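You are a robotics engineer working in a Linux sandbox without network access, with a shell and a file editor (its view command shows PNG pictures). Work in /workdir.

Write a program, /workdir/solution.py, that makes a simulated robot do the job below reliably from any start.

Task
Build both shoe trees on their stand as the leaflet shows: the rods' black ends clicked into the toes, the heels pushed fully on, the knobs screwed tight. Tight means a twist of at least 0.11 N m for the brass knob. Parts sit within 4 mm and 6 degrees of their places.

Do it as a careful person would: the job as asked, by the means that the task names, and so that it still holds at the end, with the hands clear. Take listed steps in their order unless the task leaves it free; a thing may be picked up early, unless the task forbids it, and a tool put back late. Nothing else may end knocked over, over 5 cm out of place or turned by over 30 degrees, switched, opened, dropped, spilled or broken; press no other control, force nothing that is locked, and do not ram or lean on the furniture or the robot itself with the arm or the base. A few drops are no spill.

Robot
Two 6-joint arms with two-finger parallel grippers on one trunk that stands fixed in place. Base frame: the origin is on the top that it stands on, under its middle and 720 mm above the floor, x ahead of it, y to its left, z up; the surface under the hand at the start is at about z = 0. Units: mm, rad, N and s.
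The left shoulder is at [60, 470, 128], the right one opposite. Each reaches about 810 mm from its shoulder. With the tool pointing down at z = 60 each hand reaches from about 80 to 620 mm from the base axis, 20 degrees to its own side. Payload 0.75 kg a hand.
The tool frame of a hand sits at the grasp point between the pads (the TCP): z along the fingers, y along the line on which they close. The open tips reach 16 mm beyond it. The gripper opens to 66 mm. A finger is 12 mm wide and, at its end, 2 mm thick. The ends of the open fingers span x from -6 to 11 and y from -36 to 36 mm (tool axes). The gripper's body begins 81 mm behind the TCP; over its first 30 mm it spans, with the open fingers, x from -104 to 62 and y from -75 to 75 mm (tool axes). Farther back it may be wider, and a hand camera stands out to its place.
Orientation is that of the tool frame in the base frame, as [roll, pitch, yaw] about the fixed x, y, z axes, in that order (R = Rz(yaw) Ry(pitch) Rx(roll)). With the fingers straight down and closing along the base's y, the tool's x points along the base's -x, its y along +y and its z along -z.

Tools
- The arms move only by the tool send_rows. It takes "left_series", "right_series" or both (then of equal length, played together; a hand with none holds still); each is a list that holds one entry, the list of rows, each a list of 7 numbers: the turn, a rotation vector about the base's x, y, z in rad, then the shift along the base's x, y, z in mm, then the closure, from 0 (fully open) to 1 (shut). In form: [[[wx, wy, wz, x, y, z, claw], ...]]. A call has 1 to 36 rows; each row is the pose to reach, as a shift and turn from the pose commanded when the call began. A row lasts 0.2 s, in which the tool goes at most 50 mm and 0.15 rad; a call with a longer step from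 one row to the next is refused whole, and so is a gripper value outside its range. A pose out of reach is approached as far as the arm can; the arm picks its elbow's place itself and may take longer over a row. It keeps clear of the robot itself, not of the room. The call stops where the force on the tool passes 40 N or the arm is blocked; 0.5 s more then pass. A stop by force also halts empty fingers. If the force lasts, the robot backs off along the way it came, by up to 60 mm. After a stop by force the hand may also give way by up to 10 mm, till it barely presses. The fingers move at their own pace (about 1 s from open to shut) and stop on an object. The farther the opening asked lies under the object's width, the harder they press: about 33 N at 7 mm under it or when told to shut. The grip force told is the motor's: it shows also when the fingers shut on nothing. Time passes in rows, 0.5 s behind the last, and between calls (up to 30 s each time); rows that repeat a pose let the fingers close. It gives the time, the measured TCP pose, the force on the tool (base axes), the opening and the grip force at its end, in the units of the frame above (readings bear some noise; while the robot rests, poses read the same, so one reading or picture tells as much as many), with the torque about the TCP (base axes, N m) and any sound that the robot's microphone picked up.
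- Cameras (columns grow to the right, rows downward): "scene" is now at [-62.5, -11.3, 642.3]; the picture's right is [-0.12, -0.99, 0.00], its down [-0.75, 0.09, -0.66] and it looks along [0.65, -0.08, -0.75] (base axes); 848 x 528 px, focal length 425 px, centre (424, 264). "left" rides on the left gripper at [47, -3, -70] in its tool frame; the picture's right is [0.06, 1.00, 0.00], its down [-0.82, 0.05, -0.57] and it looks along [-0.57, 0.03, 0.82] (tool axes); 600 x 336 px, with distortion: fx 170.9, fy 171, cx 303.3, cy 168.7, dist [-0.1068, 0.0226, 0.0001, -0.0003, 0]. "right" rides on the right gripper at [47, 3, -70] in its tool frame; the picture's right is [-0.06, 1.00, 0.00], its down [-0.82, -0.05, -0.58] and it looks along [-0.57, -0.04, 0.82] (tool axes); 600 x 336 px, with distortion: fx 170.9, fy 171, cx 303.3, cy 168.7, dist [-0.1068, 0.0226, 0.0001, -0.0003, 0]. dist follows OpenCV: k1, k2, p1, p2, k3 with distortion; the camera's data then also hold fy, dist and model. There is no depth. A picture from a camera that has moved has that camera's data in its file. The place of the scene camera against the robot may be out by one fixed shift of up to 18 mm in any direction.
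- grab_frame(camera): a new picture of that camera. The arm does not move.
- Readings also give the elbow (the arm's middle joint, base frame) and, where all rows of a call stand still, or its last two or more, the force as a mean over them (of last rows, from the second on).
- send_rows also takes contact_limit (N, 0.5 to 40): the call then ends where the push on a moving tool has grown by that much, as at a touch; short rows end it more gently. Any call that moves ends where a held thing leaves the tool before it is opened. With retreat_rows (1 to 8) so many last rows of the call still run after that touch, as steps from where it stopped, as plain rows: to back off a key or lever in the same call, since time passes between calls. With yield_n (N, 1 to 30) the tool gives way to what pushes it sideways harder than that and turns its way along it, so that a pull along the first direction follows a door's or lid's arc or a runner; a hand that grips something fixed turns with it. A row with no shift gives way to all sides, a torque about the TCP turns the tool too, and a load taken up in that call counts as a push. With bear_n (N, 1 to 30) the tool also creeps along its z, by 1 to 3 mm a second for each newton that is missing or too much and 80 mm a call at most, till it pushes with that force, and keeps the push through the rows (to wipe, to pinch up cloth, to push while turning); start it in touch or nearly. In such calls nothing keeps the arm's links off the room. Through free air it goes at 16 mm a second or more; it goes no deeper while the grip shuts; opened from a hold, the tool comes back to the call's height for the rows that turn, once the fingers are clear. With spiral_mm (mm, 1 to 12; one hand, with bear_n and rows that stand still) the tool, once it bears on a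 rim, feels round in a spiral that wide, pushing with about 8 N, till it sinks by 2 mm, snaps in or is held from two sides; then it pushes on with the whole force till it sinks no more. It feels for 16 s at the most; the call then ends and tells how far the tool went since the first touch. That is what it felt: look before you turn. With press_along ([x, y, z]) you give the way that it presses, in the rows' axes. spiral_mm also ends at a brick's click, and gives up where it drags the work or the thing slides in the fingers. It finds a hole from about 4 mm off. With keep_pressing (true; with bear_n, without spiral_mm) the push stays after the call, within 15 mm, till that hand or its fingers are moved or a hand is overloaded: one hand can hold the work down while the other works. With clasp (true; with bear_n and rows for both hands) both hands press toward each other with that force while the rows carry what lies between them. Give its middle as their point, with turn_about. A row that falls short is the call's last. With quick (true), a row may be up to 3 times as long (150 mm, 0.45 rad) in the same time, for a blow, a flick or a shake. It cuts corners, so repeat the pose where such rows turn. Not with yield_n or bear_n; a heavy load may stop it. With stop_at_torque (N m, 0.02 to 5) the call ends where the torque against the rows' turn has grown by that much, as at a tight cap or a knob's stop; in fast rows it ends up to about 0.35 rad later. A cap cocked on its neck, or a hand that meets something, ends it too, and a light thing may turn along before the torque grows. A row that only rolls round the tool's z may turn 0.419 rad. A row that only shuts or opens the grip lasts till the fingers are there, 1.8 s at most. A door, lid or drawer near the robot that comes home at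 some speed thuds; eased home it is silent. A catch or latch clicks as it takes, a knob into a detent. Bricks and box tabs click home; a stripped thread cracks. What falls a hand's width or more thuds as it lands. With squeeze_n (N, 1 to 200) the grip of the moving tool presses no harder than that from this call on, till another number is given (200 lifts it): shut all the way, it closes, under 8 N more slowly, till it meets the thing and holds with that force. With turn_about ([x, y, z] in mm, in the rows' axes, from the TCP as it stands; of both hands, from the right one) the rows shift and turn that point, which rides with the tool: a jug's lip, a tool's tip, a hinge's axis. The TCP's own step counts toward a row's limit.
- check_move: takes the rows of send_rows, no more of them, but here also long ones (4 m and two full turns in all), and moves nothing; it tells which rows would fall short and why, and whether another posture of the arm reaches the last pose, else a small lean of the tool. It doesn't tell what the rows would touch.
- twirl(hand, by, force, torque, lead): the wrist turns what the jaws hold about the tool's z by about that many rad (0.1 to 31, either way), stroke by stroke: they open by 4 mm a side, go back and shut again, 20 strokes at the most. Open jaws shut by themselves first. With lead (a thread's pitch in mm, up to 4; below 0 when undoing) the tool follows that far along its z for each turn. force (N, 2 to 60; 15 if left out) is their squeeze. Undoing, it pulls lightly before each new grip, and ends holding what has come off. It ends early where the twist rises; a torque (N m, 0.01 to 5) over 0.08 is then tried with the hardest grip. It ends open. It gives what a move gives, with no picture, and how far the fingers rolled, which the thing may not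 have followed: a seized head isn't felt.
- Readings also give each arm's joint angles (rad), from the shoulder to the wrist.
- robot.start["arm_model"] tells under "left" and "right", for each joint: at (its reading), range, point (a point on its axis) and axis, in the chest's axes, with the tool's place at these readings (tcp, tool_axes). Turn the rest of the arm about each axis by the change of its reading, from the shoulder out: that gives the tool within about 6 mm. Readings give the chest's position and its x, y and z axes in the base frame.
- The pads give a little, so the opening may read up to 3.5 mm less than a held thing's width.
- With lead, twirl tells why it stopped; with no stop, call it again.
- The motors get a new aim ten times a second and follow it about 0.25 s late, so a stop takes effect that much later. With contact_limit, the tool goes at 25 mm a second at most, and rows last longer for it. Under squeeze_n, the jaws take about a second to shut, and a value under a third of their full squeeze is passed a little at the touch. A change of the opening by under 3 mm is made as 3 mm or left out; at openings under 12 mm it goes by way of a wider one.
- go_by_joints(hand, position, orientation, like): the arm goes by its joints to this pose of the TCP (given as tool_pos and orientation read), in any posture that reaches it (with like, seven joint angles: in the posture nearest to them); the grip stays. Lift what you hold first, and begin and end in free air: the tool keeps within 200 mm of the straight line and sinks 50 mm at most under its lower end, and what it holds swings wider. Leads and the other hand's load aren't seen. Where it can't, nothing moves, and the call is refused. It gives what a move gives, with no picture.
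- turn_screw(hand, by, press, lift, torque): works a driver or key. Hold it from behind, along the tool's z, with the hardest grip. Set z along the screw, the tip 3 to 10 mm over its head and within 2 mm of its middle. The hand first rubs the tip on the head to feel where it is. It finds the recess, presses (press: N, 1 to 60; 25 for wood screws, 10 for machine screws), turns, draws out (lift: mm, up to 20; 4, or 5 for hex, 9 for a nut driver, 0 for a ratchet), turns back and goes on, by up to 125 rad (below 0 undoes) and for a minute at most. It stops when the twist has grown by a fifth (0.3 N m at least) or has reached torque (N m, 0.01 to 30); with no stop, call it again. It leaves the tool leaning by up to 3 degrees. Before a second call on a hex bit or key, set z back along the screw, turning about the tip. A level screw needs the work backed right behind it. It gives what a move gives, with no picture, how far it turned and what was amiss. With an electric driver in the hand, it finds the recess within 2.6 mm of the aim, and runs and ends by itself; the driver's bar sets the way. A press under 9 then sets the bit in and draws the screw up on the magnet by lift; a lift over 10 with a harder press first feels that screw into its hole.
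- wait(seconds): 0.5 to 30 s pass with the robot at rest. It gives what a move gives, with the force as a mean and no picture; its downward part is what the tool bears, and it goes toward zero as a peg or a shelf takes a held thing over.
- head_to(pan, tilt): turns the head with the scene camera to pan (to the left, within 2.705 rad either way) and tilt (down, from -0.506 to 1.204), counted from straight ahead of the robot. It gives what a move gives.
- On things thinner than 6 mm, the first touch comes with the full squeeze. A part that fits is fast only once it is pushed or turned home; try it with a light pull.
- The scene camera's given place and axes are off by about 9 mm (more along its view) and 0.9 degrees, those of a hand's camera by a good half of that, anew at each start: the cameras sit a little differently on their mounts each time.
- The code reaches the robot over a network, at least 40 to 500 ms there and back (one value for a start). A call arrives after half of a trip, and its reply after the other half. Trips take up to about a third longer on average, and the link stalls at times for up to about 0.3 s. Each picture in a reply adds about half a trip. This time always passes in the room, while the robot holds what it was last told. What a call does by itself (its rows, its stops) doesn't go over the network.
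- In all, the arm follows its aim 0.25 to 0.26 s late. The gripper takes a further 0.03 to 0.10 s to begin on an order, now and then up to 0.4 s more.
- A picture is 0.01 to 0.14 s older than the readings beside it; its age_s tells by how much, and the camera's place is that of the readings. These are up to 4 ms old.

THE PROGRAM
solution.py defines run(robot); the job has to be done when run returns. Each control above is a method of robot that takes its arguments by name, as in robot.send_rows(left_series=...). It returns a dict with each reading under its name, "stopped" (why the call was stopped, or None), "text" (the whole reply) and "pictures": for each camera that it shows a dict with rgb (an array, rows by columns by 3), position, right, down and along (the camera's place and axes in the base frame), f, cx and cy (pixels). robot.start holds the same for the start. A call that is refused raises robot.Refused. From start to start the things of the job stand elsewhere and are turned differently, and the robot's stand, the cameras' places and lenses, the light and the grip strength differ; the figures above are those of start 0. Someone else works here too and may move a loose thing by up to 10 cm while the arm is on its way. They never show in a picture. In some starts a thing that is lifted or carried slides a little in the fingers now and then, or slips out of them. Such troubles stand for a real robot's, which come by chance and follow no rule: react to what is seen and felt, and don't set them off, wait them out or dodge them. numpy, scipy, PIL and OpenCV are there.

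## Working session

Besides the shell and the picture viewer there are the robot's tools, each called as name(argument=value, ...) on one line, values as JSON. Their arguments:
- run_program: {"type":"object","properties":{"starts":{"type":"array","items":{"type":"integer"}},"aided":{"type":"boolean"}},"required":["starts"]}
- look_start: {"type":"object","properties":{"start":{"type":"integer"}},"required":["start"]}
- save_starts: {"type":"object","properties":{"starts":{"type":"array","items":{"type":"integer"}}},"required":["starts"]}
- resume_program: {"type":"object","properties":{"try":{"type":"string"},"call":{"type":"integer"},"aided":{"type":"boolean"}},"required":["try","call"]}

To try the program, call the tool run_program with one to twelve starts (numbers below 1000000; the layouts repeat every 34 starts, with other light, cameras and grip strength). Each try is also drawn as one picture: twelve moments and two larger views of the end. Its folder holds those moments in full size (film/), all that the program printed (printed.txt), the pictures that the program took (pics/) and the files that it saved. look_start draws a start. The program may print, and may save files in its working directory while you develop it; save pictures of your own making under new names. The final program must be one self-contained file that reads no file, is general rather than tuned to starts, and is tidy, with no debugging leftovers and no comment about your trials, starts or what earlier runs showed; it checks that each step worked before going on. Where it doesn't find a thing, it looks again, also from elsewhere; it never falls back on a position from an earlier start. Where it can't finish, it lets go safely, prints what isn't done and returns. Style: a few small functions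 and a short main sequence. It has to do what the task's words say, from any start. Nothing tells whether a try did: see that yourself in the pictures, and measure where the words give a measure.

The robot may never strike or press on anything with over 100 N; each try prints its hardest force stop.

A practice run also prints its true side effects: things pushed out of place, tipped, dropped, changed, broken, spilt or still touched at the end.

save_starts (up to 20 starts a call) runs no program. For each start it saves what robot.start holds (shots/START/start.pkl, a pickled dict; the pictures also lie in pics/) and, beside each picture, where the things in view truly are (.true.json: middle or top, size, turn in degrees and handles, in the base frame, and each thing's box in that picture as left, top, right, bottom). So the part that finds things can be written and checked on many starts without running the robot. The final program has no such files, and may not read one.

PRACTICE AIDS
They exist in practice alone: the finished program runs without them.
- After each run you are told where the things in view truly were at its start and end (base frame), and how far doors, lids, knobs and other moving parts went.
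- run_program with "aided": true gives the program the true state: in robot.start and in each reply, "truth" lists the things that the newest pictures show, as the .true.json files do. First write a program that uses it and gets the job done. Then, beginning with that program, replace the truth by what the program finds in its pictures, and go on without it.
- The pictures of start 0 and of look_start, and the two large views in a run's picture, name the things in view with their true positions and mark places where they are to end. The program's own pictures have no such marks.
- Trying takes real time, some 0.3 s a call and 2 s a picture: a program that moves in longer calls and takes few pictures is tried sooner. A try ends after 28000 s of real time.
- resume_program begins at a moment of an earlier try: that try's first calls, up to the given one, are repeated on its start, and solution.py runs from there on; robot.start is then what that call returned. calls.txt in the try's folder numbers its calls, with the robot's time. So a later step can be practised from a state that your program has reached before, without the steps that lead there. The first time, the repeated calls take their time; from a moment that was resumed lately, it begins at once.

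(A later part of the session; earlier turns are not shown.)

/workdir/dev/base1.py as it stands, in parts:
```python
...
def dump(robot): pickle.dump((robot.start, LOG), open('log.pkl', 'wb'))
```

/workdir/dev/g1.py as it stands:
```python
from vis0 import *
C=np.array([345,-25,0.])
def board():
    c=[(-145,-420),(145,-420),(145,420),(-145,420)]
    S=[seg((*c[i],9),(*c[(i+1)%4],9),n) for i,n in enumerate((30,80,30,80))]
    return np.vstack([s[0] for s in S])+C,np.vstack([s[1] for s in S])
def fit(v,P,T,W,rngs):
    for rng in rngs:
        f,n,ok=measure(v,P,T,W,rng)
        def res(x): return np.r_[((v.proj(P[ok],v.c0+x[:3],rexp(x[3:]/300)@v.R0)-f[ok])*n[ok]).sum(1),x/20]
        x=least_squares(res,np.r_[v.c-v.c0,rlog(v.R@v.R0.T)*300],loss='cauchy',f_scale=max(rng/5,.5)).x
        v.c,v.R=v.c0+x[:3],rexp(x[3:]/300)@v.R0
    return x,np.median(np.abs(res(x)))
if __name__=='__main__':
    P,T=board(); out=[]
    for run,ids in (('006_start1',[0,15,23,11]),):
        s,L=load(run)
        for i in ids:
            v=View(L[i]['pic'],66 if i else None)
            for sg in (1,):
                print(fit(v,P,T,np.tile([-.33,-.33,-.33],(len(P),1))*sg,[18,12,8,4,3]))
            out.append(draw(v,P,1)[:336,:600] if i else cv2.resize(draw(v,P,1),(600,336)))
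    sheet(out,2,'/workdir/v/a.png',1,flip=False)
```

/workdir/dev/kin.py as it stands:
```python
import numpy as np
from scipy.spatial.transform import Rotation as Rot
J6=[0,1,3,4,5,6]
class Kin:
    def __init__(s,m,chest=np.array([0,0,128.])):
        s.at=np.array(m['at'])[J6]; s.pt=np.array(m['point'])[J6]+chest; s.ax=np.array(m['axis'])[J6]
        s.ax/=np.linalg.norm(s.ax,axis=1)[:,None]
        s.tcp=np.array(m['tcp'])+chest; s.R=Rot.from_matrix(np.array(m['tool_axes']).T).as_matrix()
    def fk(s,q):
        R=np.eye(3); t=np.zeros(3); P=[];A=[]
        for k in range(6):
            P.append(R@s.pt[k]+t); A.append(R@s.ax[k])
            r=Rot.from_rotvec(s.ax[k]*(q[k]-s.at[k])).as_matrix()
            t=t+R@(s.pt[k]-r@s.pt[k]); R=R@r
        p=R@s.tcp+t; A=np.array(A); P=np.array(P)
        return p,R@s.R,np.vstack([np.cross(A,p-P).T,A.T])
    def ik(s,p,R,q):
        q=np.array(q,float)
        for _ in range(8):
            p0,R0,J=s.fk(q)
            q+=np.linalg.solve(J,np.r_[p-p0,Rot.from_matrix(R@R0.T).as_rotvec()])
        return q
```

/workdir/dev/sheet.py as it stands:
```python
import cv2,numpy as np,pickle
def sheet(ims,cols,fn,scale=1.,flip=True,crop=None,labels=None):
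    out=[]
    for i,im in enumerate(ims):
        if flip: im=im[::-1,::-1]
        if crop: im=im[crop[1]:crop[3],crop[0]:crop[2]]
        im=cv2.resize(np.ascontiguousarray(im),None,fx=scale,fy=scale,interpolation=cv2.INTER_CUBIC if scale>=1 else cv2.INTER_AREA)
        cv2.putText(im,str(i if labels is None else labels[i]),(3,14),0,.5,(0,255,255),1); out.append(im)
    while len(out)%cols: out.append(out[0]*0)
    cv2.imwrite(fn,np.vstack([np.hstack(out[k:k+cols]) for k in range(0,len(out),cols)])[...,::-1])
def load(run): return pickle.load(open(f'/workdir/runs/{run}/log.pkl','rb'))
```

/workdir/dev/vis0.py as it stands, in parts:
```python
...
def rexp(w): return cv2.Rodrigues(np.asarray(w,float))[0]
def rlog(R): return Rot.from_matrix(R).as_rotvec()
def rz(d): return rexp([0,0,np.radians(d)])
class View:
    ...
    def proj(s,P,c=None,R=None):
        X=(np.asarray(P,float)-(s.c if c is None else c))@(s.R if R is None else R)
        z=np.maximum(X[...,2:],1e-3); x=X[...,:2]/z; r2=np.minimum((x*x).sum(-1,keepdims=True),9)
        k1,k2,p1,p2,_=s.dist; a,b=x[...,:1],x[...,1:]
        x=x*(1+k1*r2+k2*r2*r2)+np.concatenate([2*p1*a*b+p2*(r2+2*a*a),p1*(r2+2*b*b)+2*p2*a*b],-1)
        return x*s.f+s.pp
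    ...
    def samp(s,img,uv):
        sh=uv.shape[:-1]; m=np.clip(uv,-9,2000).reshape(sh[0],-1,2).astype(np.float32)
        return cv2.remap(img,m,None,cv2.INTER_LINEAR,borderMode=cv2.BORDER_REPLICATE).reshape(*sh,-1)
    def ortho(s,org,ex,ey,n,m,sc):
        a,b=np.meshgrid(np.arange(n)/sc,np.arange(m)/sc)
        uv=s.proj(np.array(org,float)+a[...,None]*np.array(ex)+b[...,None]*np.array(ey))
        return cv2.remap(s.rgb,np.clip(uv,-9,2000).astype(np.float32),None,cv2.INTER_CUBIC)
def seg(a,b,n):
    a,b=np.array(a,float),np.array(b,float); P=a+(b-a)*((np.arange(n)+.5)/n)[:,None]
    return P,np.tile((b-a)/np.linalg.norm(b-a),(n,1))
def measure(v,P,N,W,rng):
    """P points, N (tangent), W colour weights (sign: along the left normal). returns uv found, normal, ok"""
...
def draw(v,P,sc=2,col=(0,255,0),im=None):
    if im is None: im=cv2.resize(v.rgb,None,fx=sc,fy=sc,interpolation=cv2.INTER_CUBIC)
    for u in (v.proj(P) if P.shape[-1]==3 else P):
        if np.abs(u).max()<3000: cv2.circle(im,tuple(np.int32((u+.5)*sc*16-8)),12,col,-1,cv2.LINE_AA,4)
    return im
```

View /workdir/v/a.png

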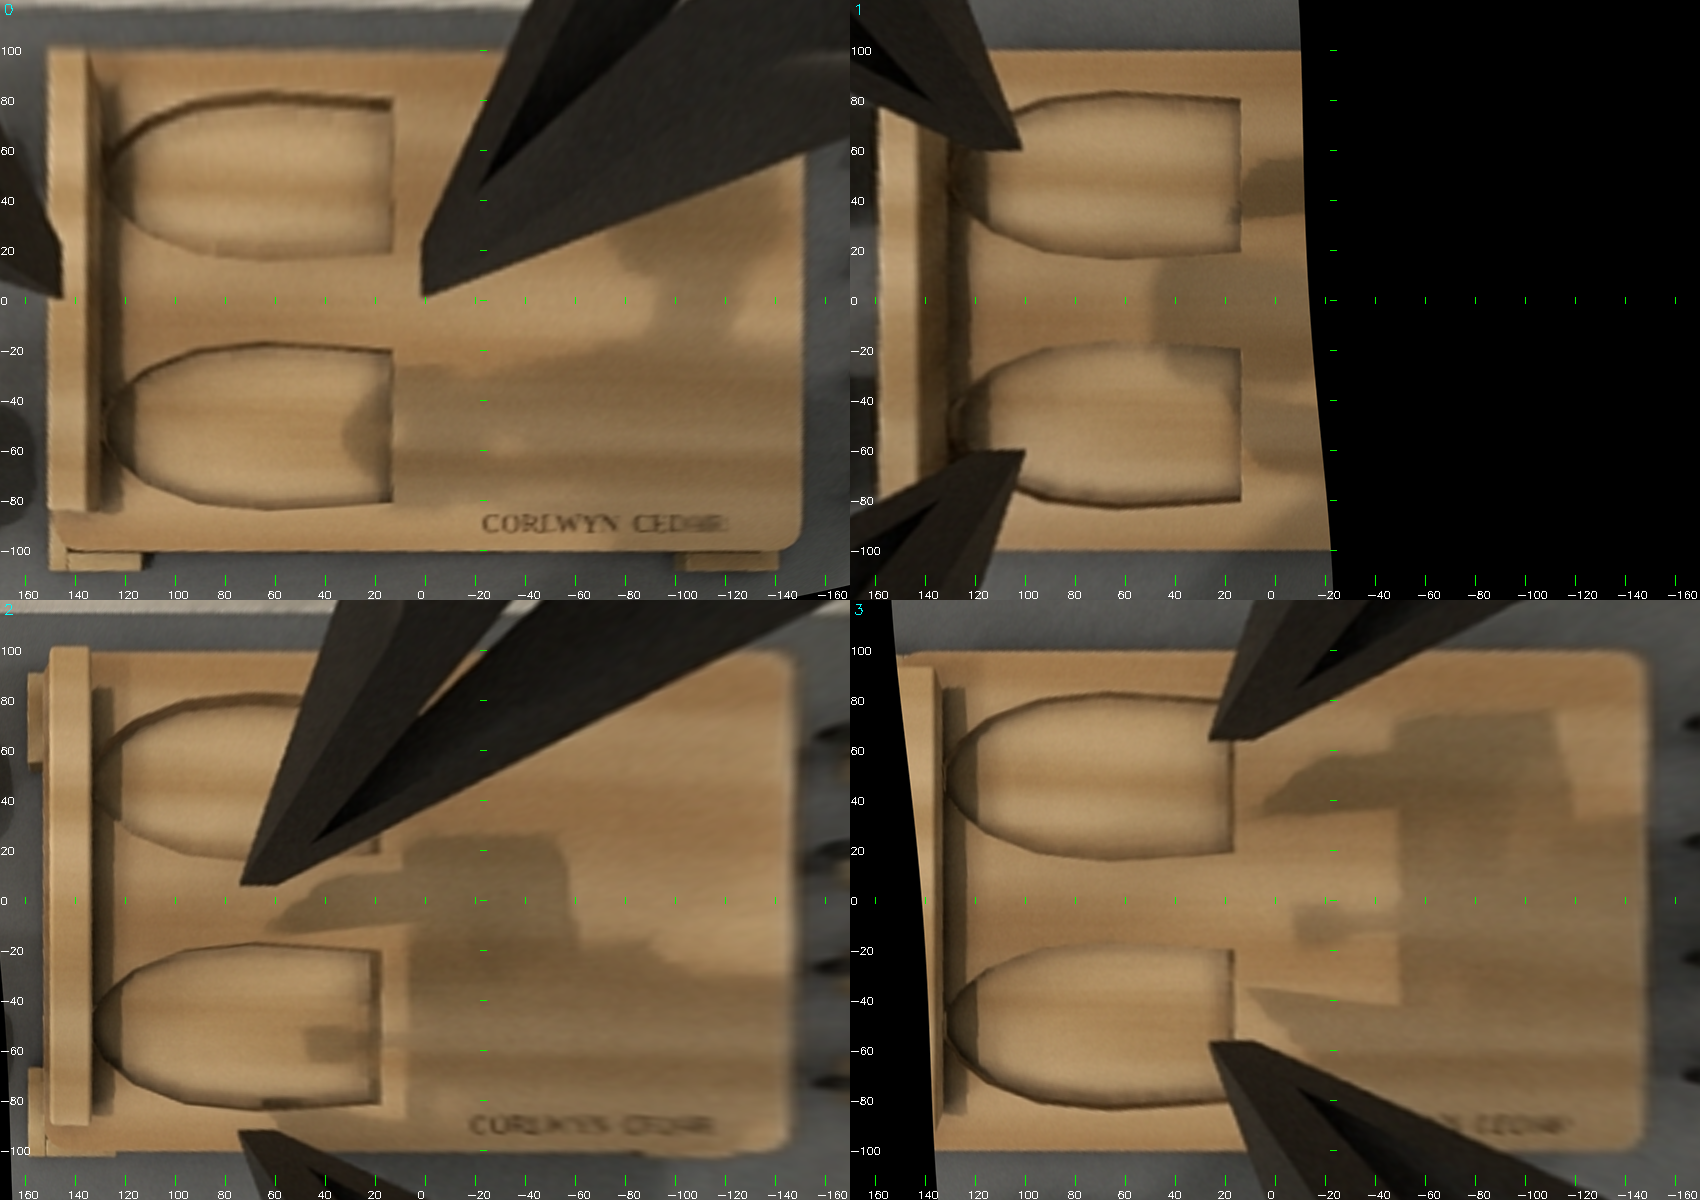

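```bash
cd /workdir/dev; cat > g3.py <<'E'
from g1 import *
import scipy.sparse as sp
LUM=np.array([.33,.33,.33]); WARM=np.array([.8,0,-.8]); 
KN=np.array([0,.2,.42,.55,.66,.75,.85,.92,.97,1.])
G0=dict(zt=33,yr=14,yt=130,xc=50,fy0=131,fy1=144,fx=90,hx=100,hy=150,**{f'w{i}':w for i,w in enumerate([30.3,32,33.3,32,30.5,26.5,22,15,9,4])})
names=list(G0)
def model(g,c):
    g=dict(zip(names,g)); c=c-C; S=[]
    def add(a,b,n,W): P,T=seg(a,b,n); S.append((P+C,T,np.tile(W,(n,1))))
    cs=[(-145,-420),(145,-420),(145,420),(-145,420)]
    for i,n in enumerate((30,80,30,80)): add((*cs[i],9),(*cs[(i+1)%4],9),n,-LUM)
    zt,hx,hy=g['zt'],g['hx'],g['hy']
    add((hx,-138,zt),(hx,125,zt),50,WARM if c[0]<100 else LUM); add((-hx,125,zt),(-hx,-138,zt),50,WARM if c[0]>-100 else LUM)
    add((-88,-hy,zt),(88,-hy,zt),35,WARM if c[1]>-150 else LUM)
    for sx in (-1,1):
        xc=sx*g['xc']; ys=g['yr']+KN*(g['yt']-g['yr']); w=[g[f'w{i}'] for i in range(len(KN))]
        add((xc-28,ys[0],zt),(xc+28,ys[0],zt),14,-LUM)
        for i in range(len(KN)-1):
            add((xc+w[i],ys[i],zt),(xc+w[i+1],ys[i+1],zt),4,-LUM); add((xc-w[i+1],ys[i+1],zt),(xc-w[i],ys[i],zt),4,-LUM)
    add((-85,g['fy0'],48),(85,g['fy0'],48),30,LUM); add((85,g['fy1'],48),(-85,g['fy1'],48),30,LUM)
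    add((g['fx'],g['fy0'],48),(g['fx'],g['fy1'],48),3,0*LUM); add((-g['fx'],g['fy1'],48),(-g['fx'],g['fy0'],48),3,0*LUM)
    return [np.vstack(a) for a in zip(*S)]
if __name__=='__main__':
    g=np.array(list(G0.values()),float); V=[]
    for run in ('006_start0','006_start2','006_start1','006_start3'):
        s,L=load(run); dc=None
        for i,l in enumerate(L):
            if i==0: continue
            v=View(l['pic'],66); v.l=l; v.run=run; v.i=i
            P,T,W=model(g,v.c)
            fit(v,P[:355],T[:355],W[:355],[20,14,9]); x,m=fit(v,P,T,W,[6,4,3]); V.append(v)
    for it in range(2):
        M=[]
        for v in V:
            P,T,W=model(g,v.c); M.append(measure(v,P,T,W,2.5))
        # Gauss-Newton with Schur complement
        for gn in range(4):
            H=np.eye(len(g))*1e-2; b=np.zeros(len(g)); keep=[]
            for v,(f,n,ok) in zip(V,M):
                P=model(g,v.c)[0]
                if v is V[0]: dP=[model(g+np.eye(len(g))[k]*.01,v.c)[0]-P for k in range(len(g))]
                r=lambda P,x=np.zeros(6):((v.proj(P[ok],v.c+x[:3],rexp(x[3:]/300)@v.R)-f[ok])*n[ok]).sum(1)
                r0=r(P); w=1/(1+(r0/.4)**2)
                A=np.array([r(P,np.eye(6)[k]*.01)-r0 for k in range(6)]).T*100; B=np.array([r(P+d)-r0 for d in dP]).T*100
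                AA=A.T@(w[:,None]*A)+np.eye(6)*1e-3; AB=A.T@(w[:,None]*B); Ai=np.linalg.inv(AA); a=A.T@(w*r0)
                H+=B.T@(w[:,None]*B)-AB.T@Ai@AB; b+=B.T@(w*r0)-AB.T@Ai@a; keep.append((Ai,AB,a)); v.AA=AA; v.med=np.median(np.abs(r0)); v.n=w.sum()
            dg=-np.linalg.solve(H,b); g=g+dg
            for v,(Ai,AB,a) in zip(V,keep):
                x=-Ai@(a+AB@dg); v.c=v.c+x[:3]; v.R=rexp(x[3:]/300)@v.R
        print({k:round(float(a),2) for k,a in zip(names,g)})
    print(np.array([v.med for v in V]))
    pickle.dump((g,[(v.run,v.i,v.c,v.R,v.AA,v.med,v.n) for v in V]),open('poses.pkl','wb'))
    sheet([draw(V[i],model(g,V[i].c)[0],1.5) for i in (2,6,11,74)],2,'/workdir/v/a.png',1)
E
time python3 g3.py
```

```text
{'zt': 32.58, 'yr': 14.71, 'yt': 133.09, 'xc': 50.04, 'fy0': 132.6, 'fy1': 146.91, 'fx': 89.95, 'hx': 100.34, 'hy': 150.27, 'w0': 31.04, 'w1': 32.83, 'w2': 34.3, 'w3': 32.84, 'w4': 31.39, 'w5': 27.59, 'w6': 22.74, 'w7': 15.52, 'w8': 9.35, 'w9': 6.0}
{'zt': 32.5, 'yr': 14.63, 'yt': 132.83, 'xc': 50.07, 'fy0': 132.49, 'fy1': 146.95, 'fx': 89.69, 'hx': 100.39, 'hy': 150.41, 'w0': 31.05, 'w1': 32.85, 'w2': 34.33, 'w3': 32.87, 'w4': 31.45, 'w5': 27.69, 'w6': 22.93, 'w7': 15.72, 'w8': 10.62, 'w9': 7.46}
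[0.24 0.19 0.16 0.13 0.13 0.13 0.1  0.15 0.2  0.12 0.12 0.15 0.57 0.11 0.11 0.1  0.09 0.16 0.18 0.34 0.12 0.07 0.09 0.13 0.35 0.16 0.17 0.15 0.12 0.13 0.11 0.14 0.16
 0.14 0.42 0.09 0.1  0.25 0.21 0.09 0.08 0.06 0.06 0.12 0.15 0.15 0.2  0.2  0.09 0.19 0.31 0.1  0.12 0.26 0.11 0.41 0.34 0.12 0.18 0.09 0.09 0.07 0.12 0.14 0.09 0.08
 0.12 0.18 0.08 0.1  0.06 0.05 0.15 0.06 0.11 0.03 0.06 0.15 0.12 0.2  0.12 0.53 0.13 0.12 0.17 0.1  0.11 0.08 0.13 0.13 0.09 0.09 0.14 0.76 0.1  0.12 0.23 0.04 0.21
 0.05 0.11 0.05 0.08 0.14]
real	0m43.322s
user	0m41.519s
sys	0m1.688s
```

View /workdir/v/a.png

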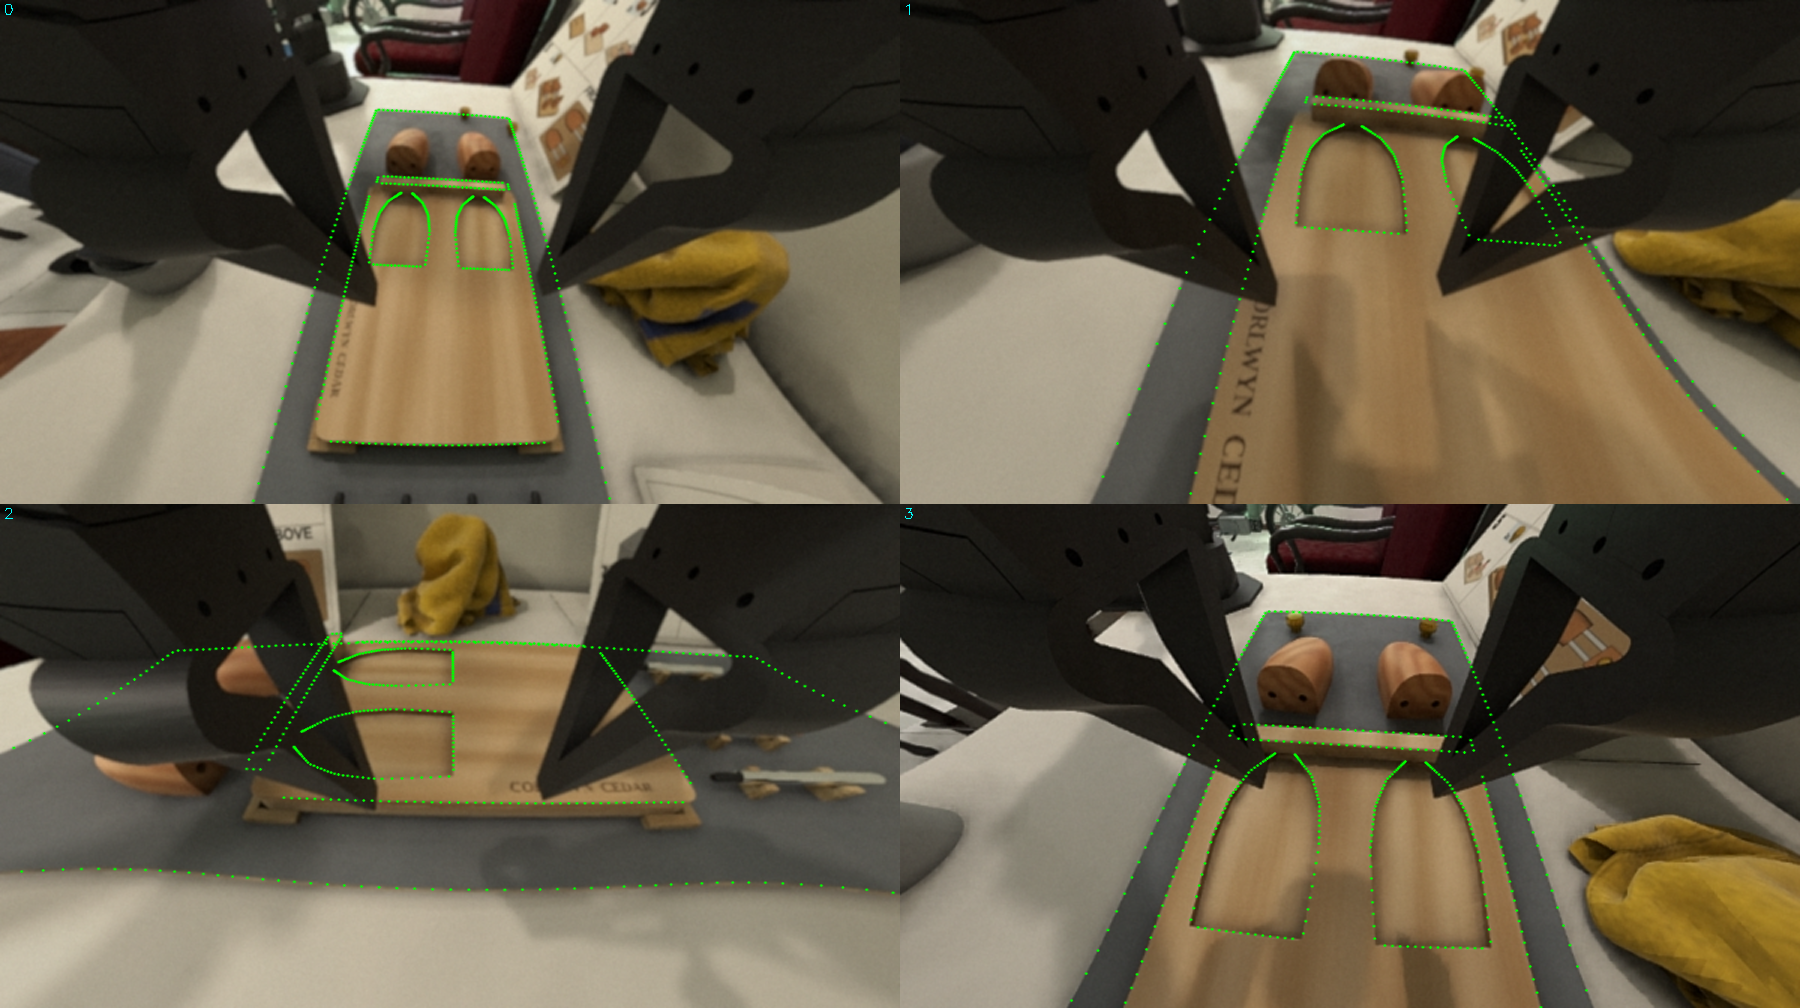

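```bash
cd /workdir/dev; cat > g4.py <<'E'
from vis0 import *
from kin import Kin,J6
g,poses=pickle.load(open('poses.pkl','rb'))
for run in ('006_start0','006_start2','006_start1','006_start3'):
    s,L=load(run); name=L[1]['cam']; K=Kin(s['arm_model'][name]); D=[]
    for r,i,c,R,AA,med,n in poses:
        if r!=run or med>.22 or n<120: continue
        l=L[i]; v=View(l['pic']); p,Rt,J=K.fk(l['q'])
        C=np.linalg.inv(AA)*.5**2+np.eye(6)*.15**2
        D.append(dict(i=i,q=l['q'],e=l['qc']-l['q'],c=c,R=R,c0=v.c,R0=v.R,p=p,Rt=Rt,J=J,Wt=np.linalg.cholesky(np.linalg.inv(C)).T))
    print(run,len(D),'cam in tool',np.mean([d['Rt'].T@(d['c0']-d['p']) for d in D],0),np.std([d['Rt'].T@(d['c0']-d['p']) for d in D],0))
    def basis(d,kind):
        J=d['J']; Jc=np.vstack([J[:3]+np.cross(J[3:].T,d['c0']-d['p']).T,J[3:]*300]); Rt=d['Rt']; B=[];S=[]
        B.append(Jc); S+=[.03]*6
        B.append(np.block([[Rt,np.zeros((3,3))],[np.zeros((3,3)),Rt]])); S+=[4]*3+[4]*3
        if 'b' in kind:
            r=d['c0']-K.pt[1]; X=np.cross(np.eye(3),r).T
            B.append(np.block([[np.eye(3),X/300],[np.zeros((3,3)),np.eye(3)]])); S+=[3]*6
        if 'g' in kind:
            q=d['q']; reach=np.hypot(*(d['p']-K.pt[1])[:2])/500; 
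            B.append(np.c_[Jc[:,1]*(reach-.9),Jc[:,2]*(np.cos(q[1]+q[2])-.9)]); S+=[.03]*2
        if 's' in kind:
            B.append(Jc*(d['q']-np.mean([x['q'] for x in D],0))); S+=[.02]*6
        if 'e' in kind:
            e=d['e']-np.mean([x['e'] for x in D],0); B.append(Jc*e); S+=[.5]*6
        return np.hstack(B),np.array(S)
    Y=[np.r_[d['c']-d['c0'],rlog(d['R']@d['R0'].T)*300] for d in D]
    if run in ('006_start0',):
        for d,y in list(zip(D,Y))[::2]: print(d['i'],d['q'].round(1),y)
    for kind in ('','g','b','s','e','gs','gbs','gbse'):
        A=np.vstack([d['Wt']@basis(d,kind)[0] for d in D]); S=basis(D[0],kind)[1]; y=np.concatenate([d['Wt']@y for d,y in zip(D,Y)])
        x=least_squares(lambda x:np.r_[A@x-y,x/S*2],np.zeros(len(S)),loss='soft_l1',f_scale=3,x_scale=S).x
        E=np.array([y-basis(d,kind)[0]@x for d,y in zip(D,Y)])
        print(kind.ljust(5),'med|res|',np.median(np.abs(E),0),'chi',np.mean((A@x-y)**2).round(1), (x[:6]*1e3).round(0),x[6:12].round(1),x[12:].round(3) if kind in('g','s','e') else '')
E
time python3 g4.py
```

```text
006_start0 19 cam in tool [ 46.78   3.4  -70.25] [0.8  0.44 0.26]
2 [ 0.8  0.1  1.7 -0.   1.3 -0.8] [ -7.62   2.98   7.08   0.87 -22.2   25.26]
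4 [ 1.   0.3  1.6 -0.   1.2 -0.6] [-10.04   4.26   5.62   6.14 -21.86  26.66]
6 [ 0.9  0.7  1.1  0.   1.4 -0.7] [-10.7    5.19   5.56   3.55 -22.75  24.77]
8 [ 1.1  0.7  1.1  0.   1.4 -0.5] [-12.4    5.31   4.83   7.84 -21.63  24.54]
10 [ 1.1  0.5  1.2 -0.   1.5  0.3] [-12.75   8.26   3.39   4.44 -23.66  22.2 ]
12 [ 1.2  0.5  1.3 -0.   1.3  1.2] [-12.79  11.57   2.97   4.89 -22.1   24.08]
15 [ 0.9  0.5  1.2 -0.   1.5  1.7] [ -8.    12.67   4.84  -2.44 -21.91  22.1 ]
17 [ 1.   0.3  1.7 -0.   1.2  2. ] [ -6.73  11.27   6.23  -1.18 -19.88  26.5 ]
19 [ 0.9  0.   2.1 -0.   1.  -0.7] [ -6.9    2.53   6.65   4.57 -20.14  30.62]
26 [ 0.4 -0.5  2.1 -0.   1.5 -0.4] [-16.22   9.04  -2.5  -11.53 -32.3   20.05]
      med|res| [0.42 0.87 1.06 0.15 0.38 0.22] chi 20.5 [ 36. -11.  16. -52. -49. -31.] [ 3.   6.7 -6.3  2.  -3.1 -1.4] 
g     med|res| [0.43 0.7  0.6  0.25 0.36 0.19] chi 16.1 [ 36. -13.  18. -53. -49. -29.] [ 2.9  6.6 -5.7  1.8 -2.9 -1.8] [0.01 0.  ]
b     med|res| [0.14 0.27 0.35 0.17 0.21 0.23] chi 7.2 [ 18.   3.  -2. -53. -46. -42.] [ 3.   6.2 -7.2  2.  -3.  -2.8] 
s     med|res| [0.23 0.83 0.48 0.24 0.39 0.16] chi 13.8 [ 37. -14.  16. -53. -47. -29.] [ 2.8  6.5 -5.2  1.9 -3.  -1.8] [-0.    0.01  0.01 -0.01  0.    0.  ]
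e     med|res| [0.3  0.89 1.02 0.2  0.35 0.19] chi 19.9 [ 36. -11.  15. -52. -47. -31.] [ 2.9  6.9 -5.8  2.1 -3.3 -1.4] [-0.15  0.01 -0.05  0.05 -0.07 -0.15]
gs    med|res| [0.29 0.8  0.37 0.21 0.36 0.16] chi 12.4 [ 37. -15.  31. -52. -44. -29.] [ 3.   6.6 -4.6  2.  -3.  -1.8] 
gbs   med|res| [0.21 0.2  0.31 0.14 0.28 0.12] chi 6.4 [ 19.  -3.   3. -52. -45. -41.] [ 3.1  6.2 -7.   1.9 -3.1 -2.8] 
gbse  med|res| [0.17 0.21 0.25 0.1  0.28 0.12] chi 6.2 [ 19.  -2.   4. -52. -45. -41.] [ 3.   6.3 -6.8  1.9 -3.2 -2.8] 
006_start2 19 cam in tool [ 47.53   3.21 -70.37] [0.39 0.72 0.34]
      med|res| [0.41 0.62 0.46 0.23 0.33 0.31] chi 13.6 [-14.  11. -18.  10.  34.  17.] [ 5.6 -1.2 -2.6 -1.   0.2  1.2] 
g     med|res| [0.41 0.47 0.33 0.35 0.29 0.28] chi 11.8 [-14.  12. -20.  10.  33.  16.] [ 5.7 -1.2 -3.  -0.8  0.2  1.4] [-0.01 -0.  ]
b     med|res| [0.12 0.35 0.26 0.15 0.17 0.17] chi 5.0 [-2.  0.  1. 11. 28. 26.] [ 5.7 -0.9 -2.4 -1.   0.2  1.7] 
s     med|res| [0.26 0.53 0.36 0.31 0.21 0.26] chi 12.2 [-14.  12. -17.  10.  33.  16.] [ 5.6 -1.2 -3.2 -0.9  0.2  1.3] [ 0.   -0.01 -0.    0.   -0.    0.  ]
e     med|res| [0.49 0.68 0.47 0.16 0.43 0.32] chi 13.1 [-14.  10. -16.  10.  33.  17.] [ 5.4 -1.3 -2.7 -1.   0.5  1.1] [-0.14 -0.   -0.03 -0.12  0.02 -0.08]
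gs    med|res| [0.24 0.75 0.28 0.31 0.17 0.21] chi 10.9 [-14.  13. -27.  10.  28.  16.] [ 5.6 -1.2 -4.6 -1.   0.2  1.3] 
gbs   med|res| [0.16 0.27 0.25 0.17 0.18 0.2 ] chi 4.7 [-2. -3.  0. 11. 28. 25.] [ 5.6 -1.  -2.3 -1.   0.2  1.7] 
gbse  med|res| [0.14 0.26 0.2  0.15 0.18 0.18] chi 4.8 [-2. -3.  1. 11. 28. 26.] [ 5.6 -0.9 -2.4 -1.   0.2  1.7] 
006_start1 18 cam in tool [ 47.24  -2.71 -70.57] [0.24 0.25 0.16]
      med|res| [0.28 0.25 0.29 0.17 0.42 0.28] chi 3.3 [ 12.  -2.   4. -24. -11.  16.] [ 5.2  1.2 -2.8  0.5 -0.6 -1.3] 
g     med|res| [0.28 0.31 0.19 0.2  0.31 0.32] chi 2.8 [ 12.  -2.   1. -24.  -9.  16.] [ 5.1  1.2 -2.3  0.5 -0.6 -1.4] [ 0.01 -0.  ]
b     med|res| [0.14 0.27 0.13 0.16 0.28 0.2 ] chi 1.5 [  6.   0.  -1. -21.  -8.  12.] [ 5.1  1.4 -2.3  0.6 -0.6 -1.1] 
s     med|res| [0.28 0.27 0.19 0.21 0.36 0.21] chi 2.6 [ 12.  -3.   3. -24.  -9.  16.] [ 5.1  1.2 -2.1  0.5 -0.6 -1.4] [-0.  0. -0.  0. -0. -0.]
e     med|res| [0.27 0.27 0.31 0.17 0.39 0.24] chi 3.1 [ 12.  -2.   4. -24. -11.  16.] [ 5.2  1.3 -2.8  0.5 -0.7 -1.3] [ 0.04 -0.01 -0.01  0.02 -0.01  0.15]
gs    med|res| [0.29 0.29 0.18 0.21 0.35 0.21] chi 2.5 [ 12.  -3.   3. -24.  -9.  16.] [ 5.1  1.2 -2.   0.5 -0.6 -1.4] 
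gbs   med|res| [0.13 0.24 0.14 0.2  0.2  0.12] chi 1.3 [  5.  -1.  -5. -21.  -6.  11.] [ 5.1  1.4 -1.7  0.5 -0.6 -1.1] 
gbse  med|res| [0.13 0.17 0.13 0.19 0.21 0.14] chi 1.1 [  5.  -0.  -6. -21.  -7.  11.] [ 5.2  1.5 -1.6  0.5 -0.6 -1.1] 
006_start3 17 cam in tool [ 47.18  -2.79 -70.64] [0.25 0.18 0.15]
      med|res| [0.27 0.32 0.08 0.16 0.19 0.15] chi 2.3 [  1.   1.  -3. -14.   7.   5.] [ 2.2  1.8  0.  -0.1 -0.2 -0.5] 
g     med|res| [0.25 0.29 0.09 0.19 0.18 0.16] chi 2.2 [  1.   1.  -4. -15.   8.   5.] [ 2.2  1.8  0.2 -0.1 -0.1 -0.5] [ 0. -0.]
b     med|res| [0.24 0.3  0.07 0.09 0.22 0.12] chi 1.4 [  3.  -0.   3. -12.   4.   6.] [ 2.2  1.8  0.2  0.  -0.1 -0.6] 
s     med|res| [0.19 0.33 0.1  0.17 0.12 0.21] chi 2.0 [  1.   1.  -3. -15.   8.   5.] [ 2.2  1.7  0.4 -0.1 -0.1 -0.5] [ 0.   -0.   -0.    0.   -0.01 -0.  ]
e     med|res| [0.22 0.3  0.1  0.16 0.2  0.13] chi 2.0 [  1.   1.  -2. -15.   7.   5.] [ 2.2  1.7 -0.2  0.1 -0.3 -0.5] [ 0.04 -0.01 -0.02  0.07  0.04  0.1 ]
gs    med|res| [0.18 0.29 0.07 0.16 0.11 0.23] chi 1.9 [  1.   1.  -7. -15.   8.   5.] [ 2.2  1.8  0.2 -0.1 -0.1 -0.5] 
gbs   med|res| [0.21 0.33 0.04 0.1  0.21 0.11] chi 1.2 [  2.  -2.   1. -12.   6.   5.] [ 2.3  1.7  0.5 -0.  -0.1 -0.6] 
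gbse  med|res| [0.26 0.32 0.05 0.1  0.23 0.1 ] chi 1.1 [  2.  -2.   1. -12.   6.   5.] [ 2.3  1.7  0.1  0.  -0.2 -0.6] 
real	0m3.052s
user	0m2.684s
sys	0m0.386s
```

```bash
cd /workdir
cd dev; cat > g5.py <<'E'
from vis0 import *
g,poses=pickle.load(open('poses.pkl','rb')); runs={}
def view(run,i):
    if run not in runs: runs[run]=load(run)[1]
    v=View(runs[run][i]['pic'],66)
    for r,j,c,R,AA,med,n in poses:
        if r==run and j==i: v.c,v.R,v.med=c,R,med
    return v
def grid(im,org,sc,step=10):
    for a in range(-200,200,step):
        u=int((a-org[0])*sc); w=int((org[1]-a)*sc)
        if 0<=u<im.shape[1]: cv2.line(im,(u,im.shape[0]-8),(u,im.shape[0]),(0,255,0)); cv2.putText(im,str(a),(u-8,im.shape[0]-10),0,.35,(255,255,255))
        if 0<=w<im.shape[0]: cv2.line(im,(0,w),(8,w),(0,255,0)); cv2.putText(im,str(a),(10,w+4),0,.35,(255,255,255))
    return im
if __name__=='__main__':
    out=[]
    for run,i,c,yaw in [('006_start1',19,(288,232),-5),('006_start1',18,(288,232),-5),('006_start1',21,(402,232),5),('006_start3',21,(402,232),5)]:
        v=view(run,i); R=rz(yaw); o=np.array([*c,9.])+R@[0,-57.5,0]
        out.append(grid(v.ortho(o+R@[-40,0,60],R[:,0],[0,0,-1],400,350,5),(-40,60),5))
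    for run,i in [('006_start0',21),('006_start2',22)]:
        v=view(run,i); im=grid(v.ortho([271+25,-267+80,23],[0,-1,0],[-1,0,0],800,350,5),(-80,25),5); out+=[im[:,:400],im[:,400:]]
    sheet(out,4,'/workdir/v/a.png',1,flip=False)
E
python3 g5.py
```

```text
(no output)
```

View /workdir/v/a.png

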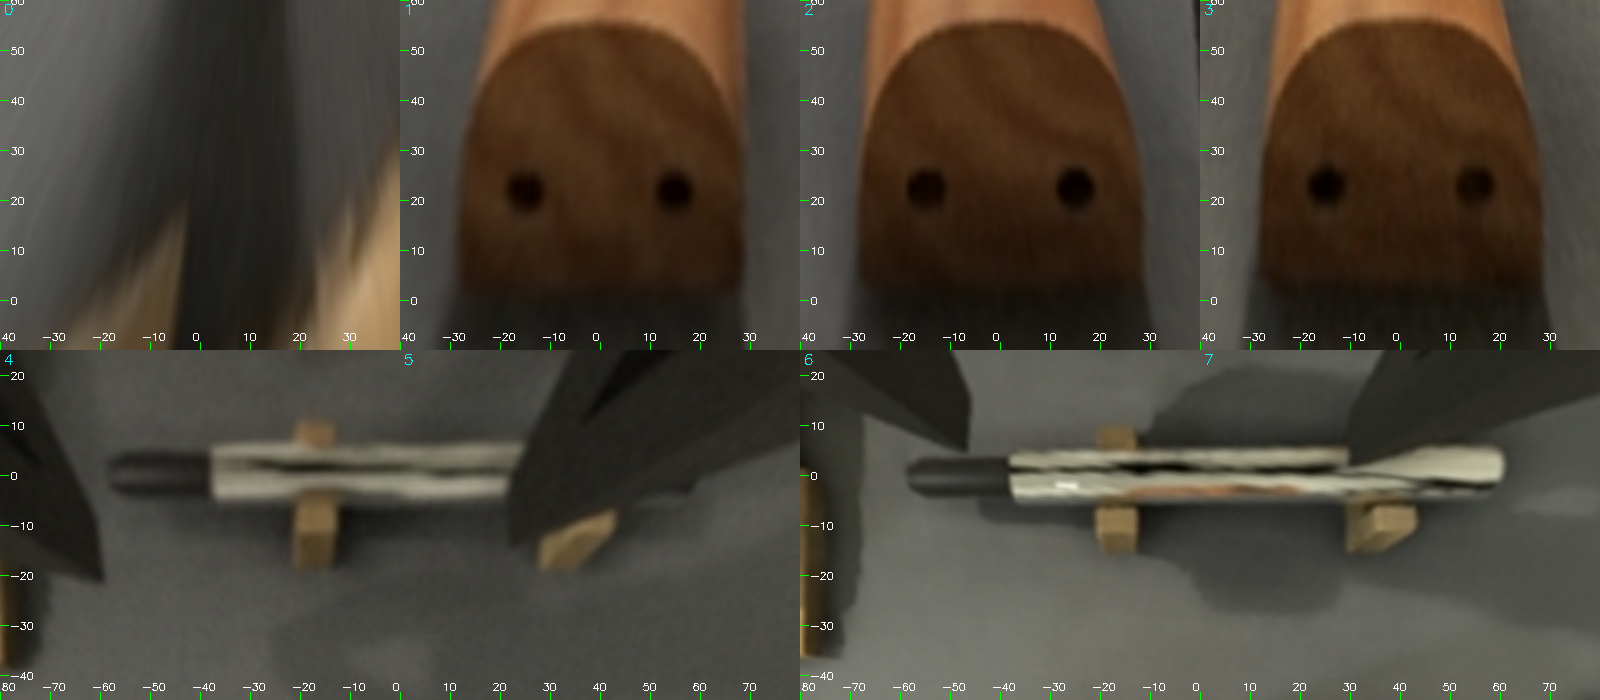

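```bash
cd /workdir/dev; cat > g6.py <<'E'
from g5 import *
WARM=np.array([.8,0,-.8]); LUM=np.ones(3)/3
def silhouette(v,X,step=4):
    Y=(X-v.c)@v.R; h=cv2.convexHull((Y[:,:2]/Y[:,2:]*1000).astype(np.float32),returnPoints=False)[:,0]
    h=h[::-1] if SIGN<0 else h
    a,b=h,np.roll(h,-1); ln=np.linalg.norm(v.proj(X[a])-v.proj(X[b]),axis=1); cum=np.r_[0,np.cumsum(ln)]
    s=np.arange(step/2,cum[-1],step); k=np.searchsorted(cum,s)-1; u=((s-cum[k])/ln[k])[:,None]
    return a[k],b[k],u
SIGN=1
SK=np.array([0,.2,.42,.66,.85,.95,1])
th=np.linspace(0,np.pi,33)
def toe(g):
    a,h,n=g[:7],g[7:14],g[14]; X=[]
    for s,ai,hi in zip(SK,a,h):
        X.append(np.c_[ai*np.sign(np.cos(th))*np.abs(np.cos(th))**(2/n),np.full(len(th),g[15]+s*(g[16]-g[15])),hi*np.abs(np.sin(th))**(2/n)])
    return np.vstack(X)
if __name__=='__main__':
    g=np.r_[29,31,33,30,21,11,4, 52,49,43,34,24,16,9, 2.6,-57.5,57.5, 15,20, 288,232,-5,402,232,5.]
    def place(g,X,k): p=g[19+3*k:22+3*k]; return X@rz(p[2]).T+[p[0],p[1],9]
    V=[view(r,i) for r in ('006_start1','006_start3') for i in (1,2,3,4,5,6,7,8,9,15,17,18,19,20,21,22,23,24,25,26)]; V=[v for v in V if v.med<.2]
    g0=g.copy()
    for rng in (5,4,3,2.5):
        M=[];Hs=[]
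        for v in V:
            for k in (0,1):
                X=place(g,toe(g),k)
                if ((X-v.c)@v.R[:,2]).min()<30: continue
                a,b,u=silhouette(v,X); P=X[a]*(1-u)+X[b]*u; T=X[b]-X[a]; T/=np.linalg.norm(T,axis=1,keepdims=True)
                f,n,ok=measure(v,P,T,np.tile(-WARM,(len(P),1)),rng); M.append((v,k,a[ok],b[ok],u[ok],f[ok],n[ok]))
                for sx in (-1,1):
                    Hc=place(g,np.array([[sx*g[17],g[15],g[18]]]),k)[0]; d=v.c-Hc
                    if d@rz(g[21+3*k])[:,1]<-.4*np.linalg.norm(d) and np.linalg.norm(d)<230 and v.ok(v.proj(Hc)):
                        uv=v.proj(Hc); r=np.arange(-6,6.1,.5); pts=uv+np.stack(np.meshgrid(r,r),-1); I=v.samp(v.lin,pts)[...,0]; w=np.maximum(0,(np.median(I)+I.min())/2-I)
                        Hs.append((v,k,sx,(pts*w[...,None]).sum((0,1))/w.sum()))
        def res(g):
            X=[place(g,toe(g),k) for k in (0,1)]
            return np.concatenate([((v.proj(X[k][a]*(1-u)+X[k][b]*u)-f)*n).sum(1) for v,k,a,b,u,f,n in M]+[2*(v.proj(place(g,np.array([[sx*g[17],g[15],g[18]]]),k)[0])-uv) for v,k,sx,uv in Hs]+[(g-g0)*np.r_[[.05]*15,.05,.05,.05,.05,[.5,2,.5]*2]])
        g=least_squares(res,g,loss='cauchy',f_scale=.5,max_nfev=15).x
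    print(g[:7],g[7:14],g[14:19],g[19:],np.median(np.abs(res(g))),len(Hs))
    out=[]
    for v in [view('006_start1',i) for i in (3,4,20,22)]:
        im=None
        for vv,k,a,b,u,f,n in M:
            pass
        for k in (0,1):
            X=place(g,toe(g),k); a,b,u=silhouette(v,X); im=draw(v,X[a]*(1-u)+X[b]*u,2,im=im)
        out.append(im)
    sheet(out,4,'/workdir/v/a.png',1,crop=(400,150,820,620))
E
time python3 g6.py
```

```text
[28.16 31.13 32.84 30.44 22.17 12.31  2.63] [53.78 46.74 39.33 31.37 25.85 20.43 16.5 ] [  3.56 -56.82  58.16  14.92  20.39] [287.75 232.37  -5.   402.78 231.85   4.19] 0.3575566614135426 11
real	0m16.964s
user	0m20.150s
sys	0m0.534s
```

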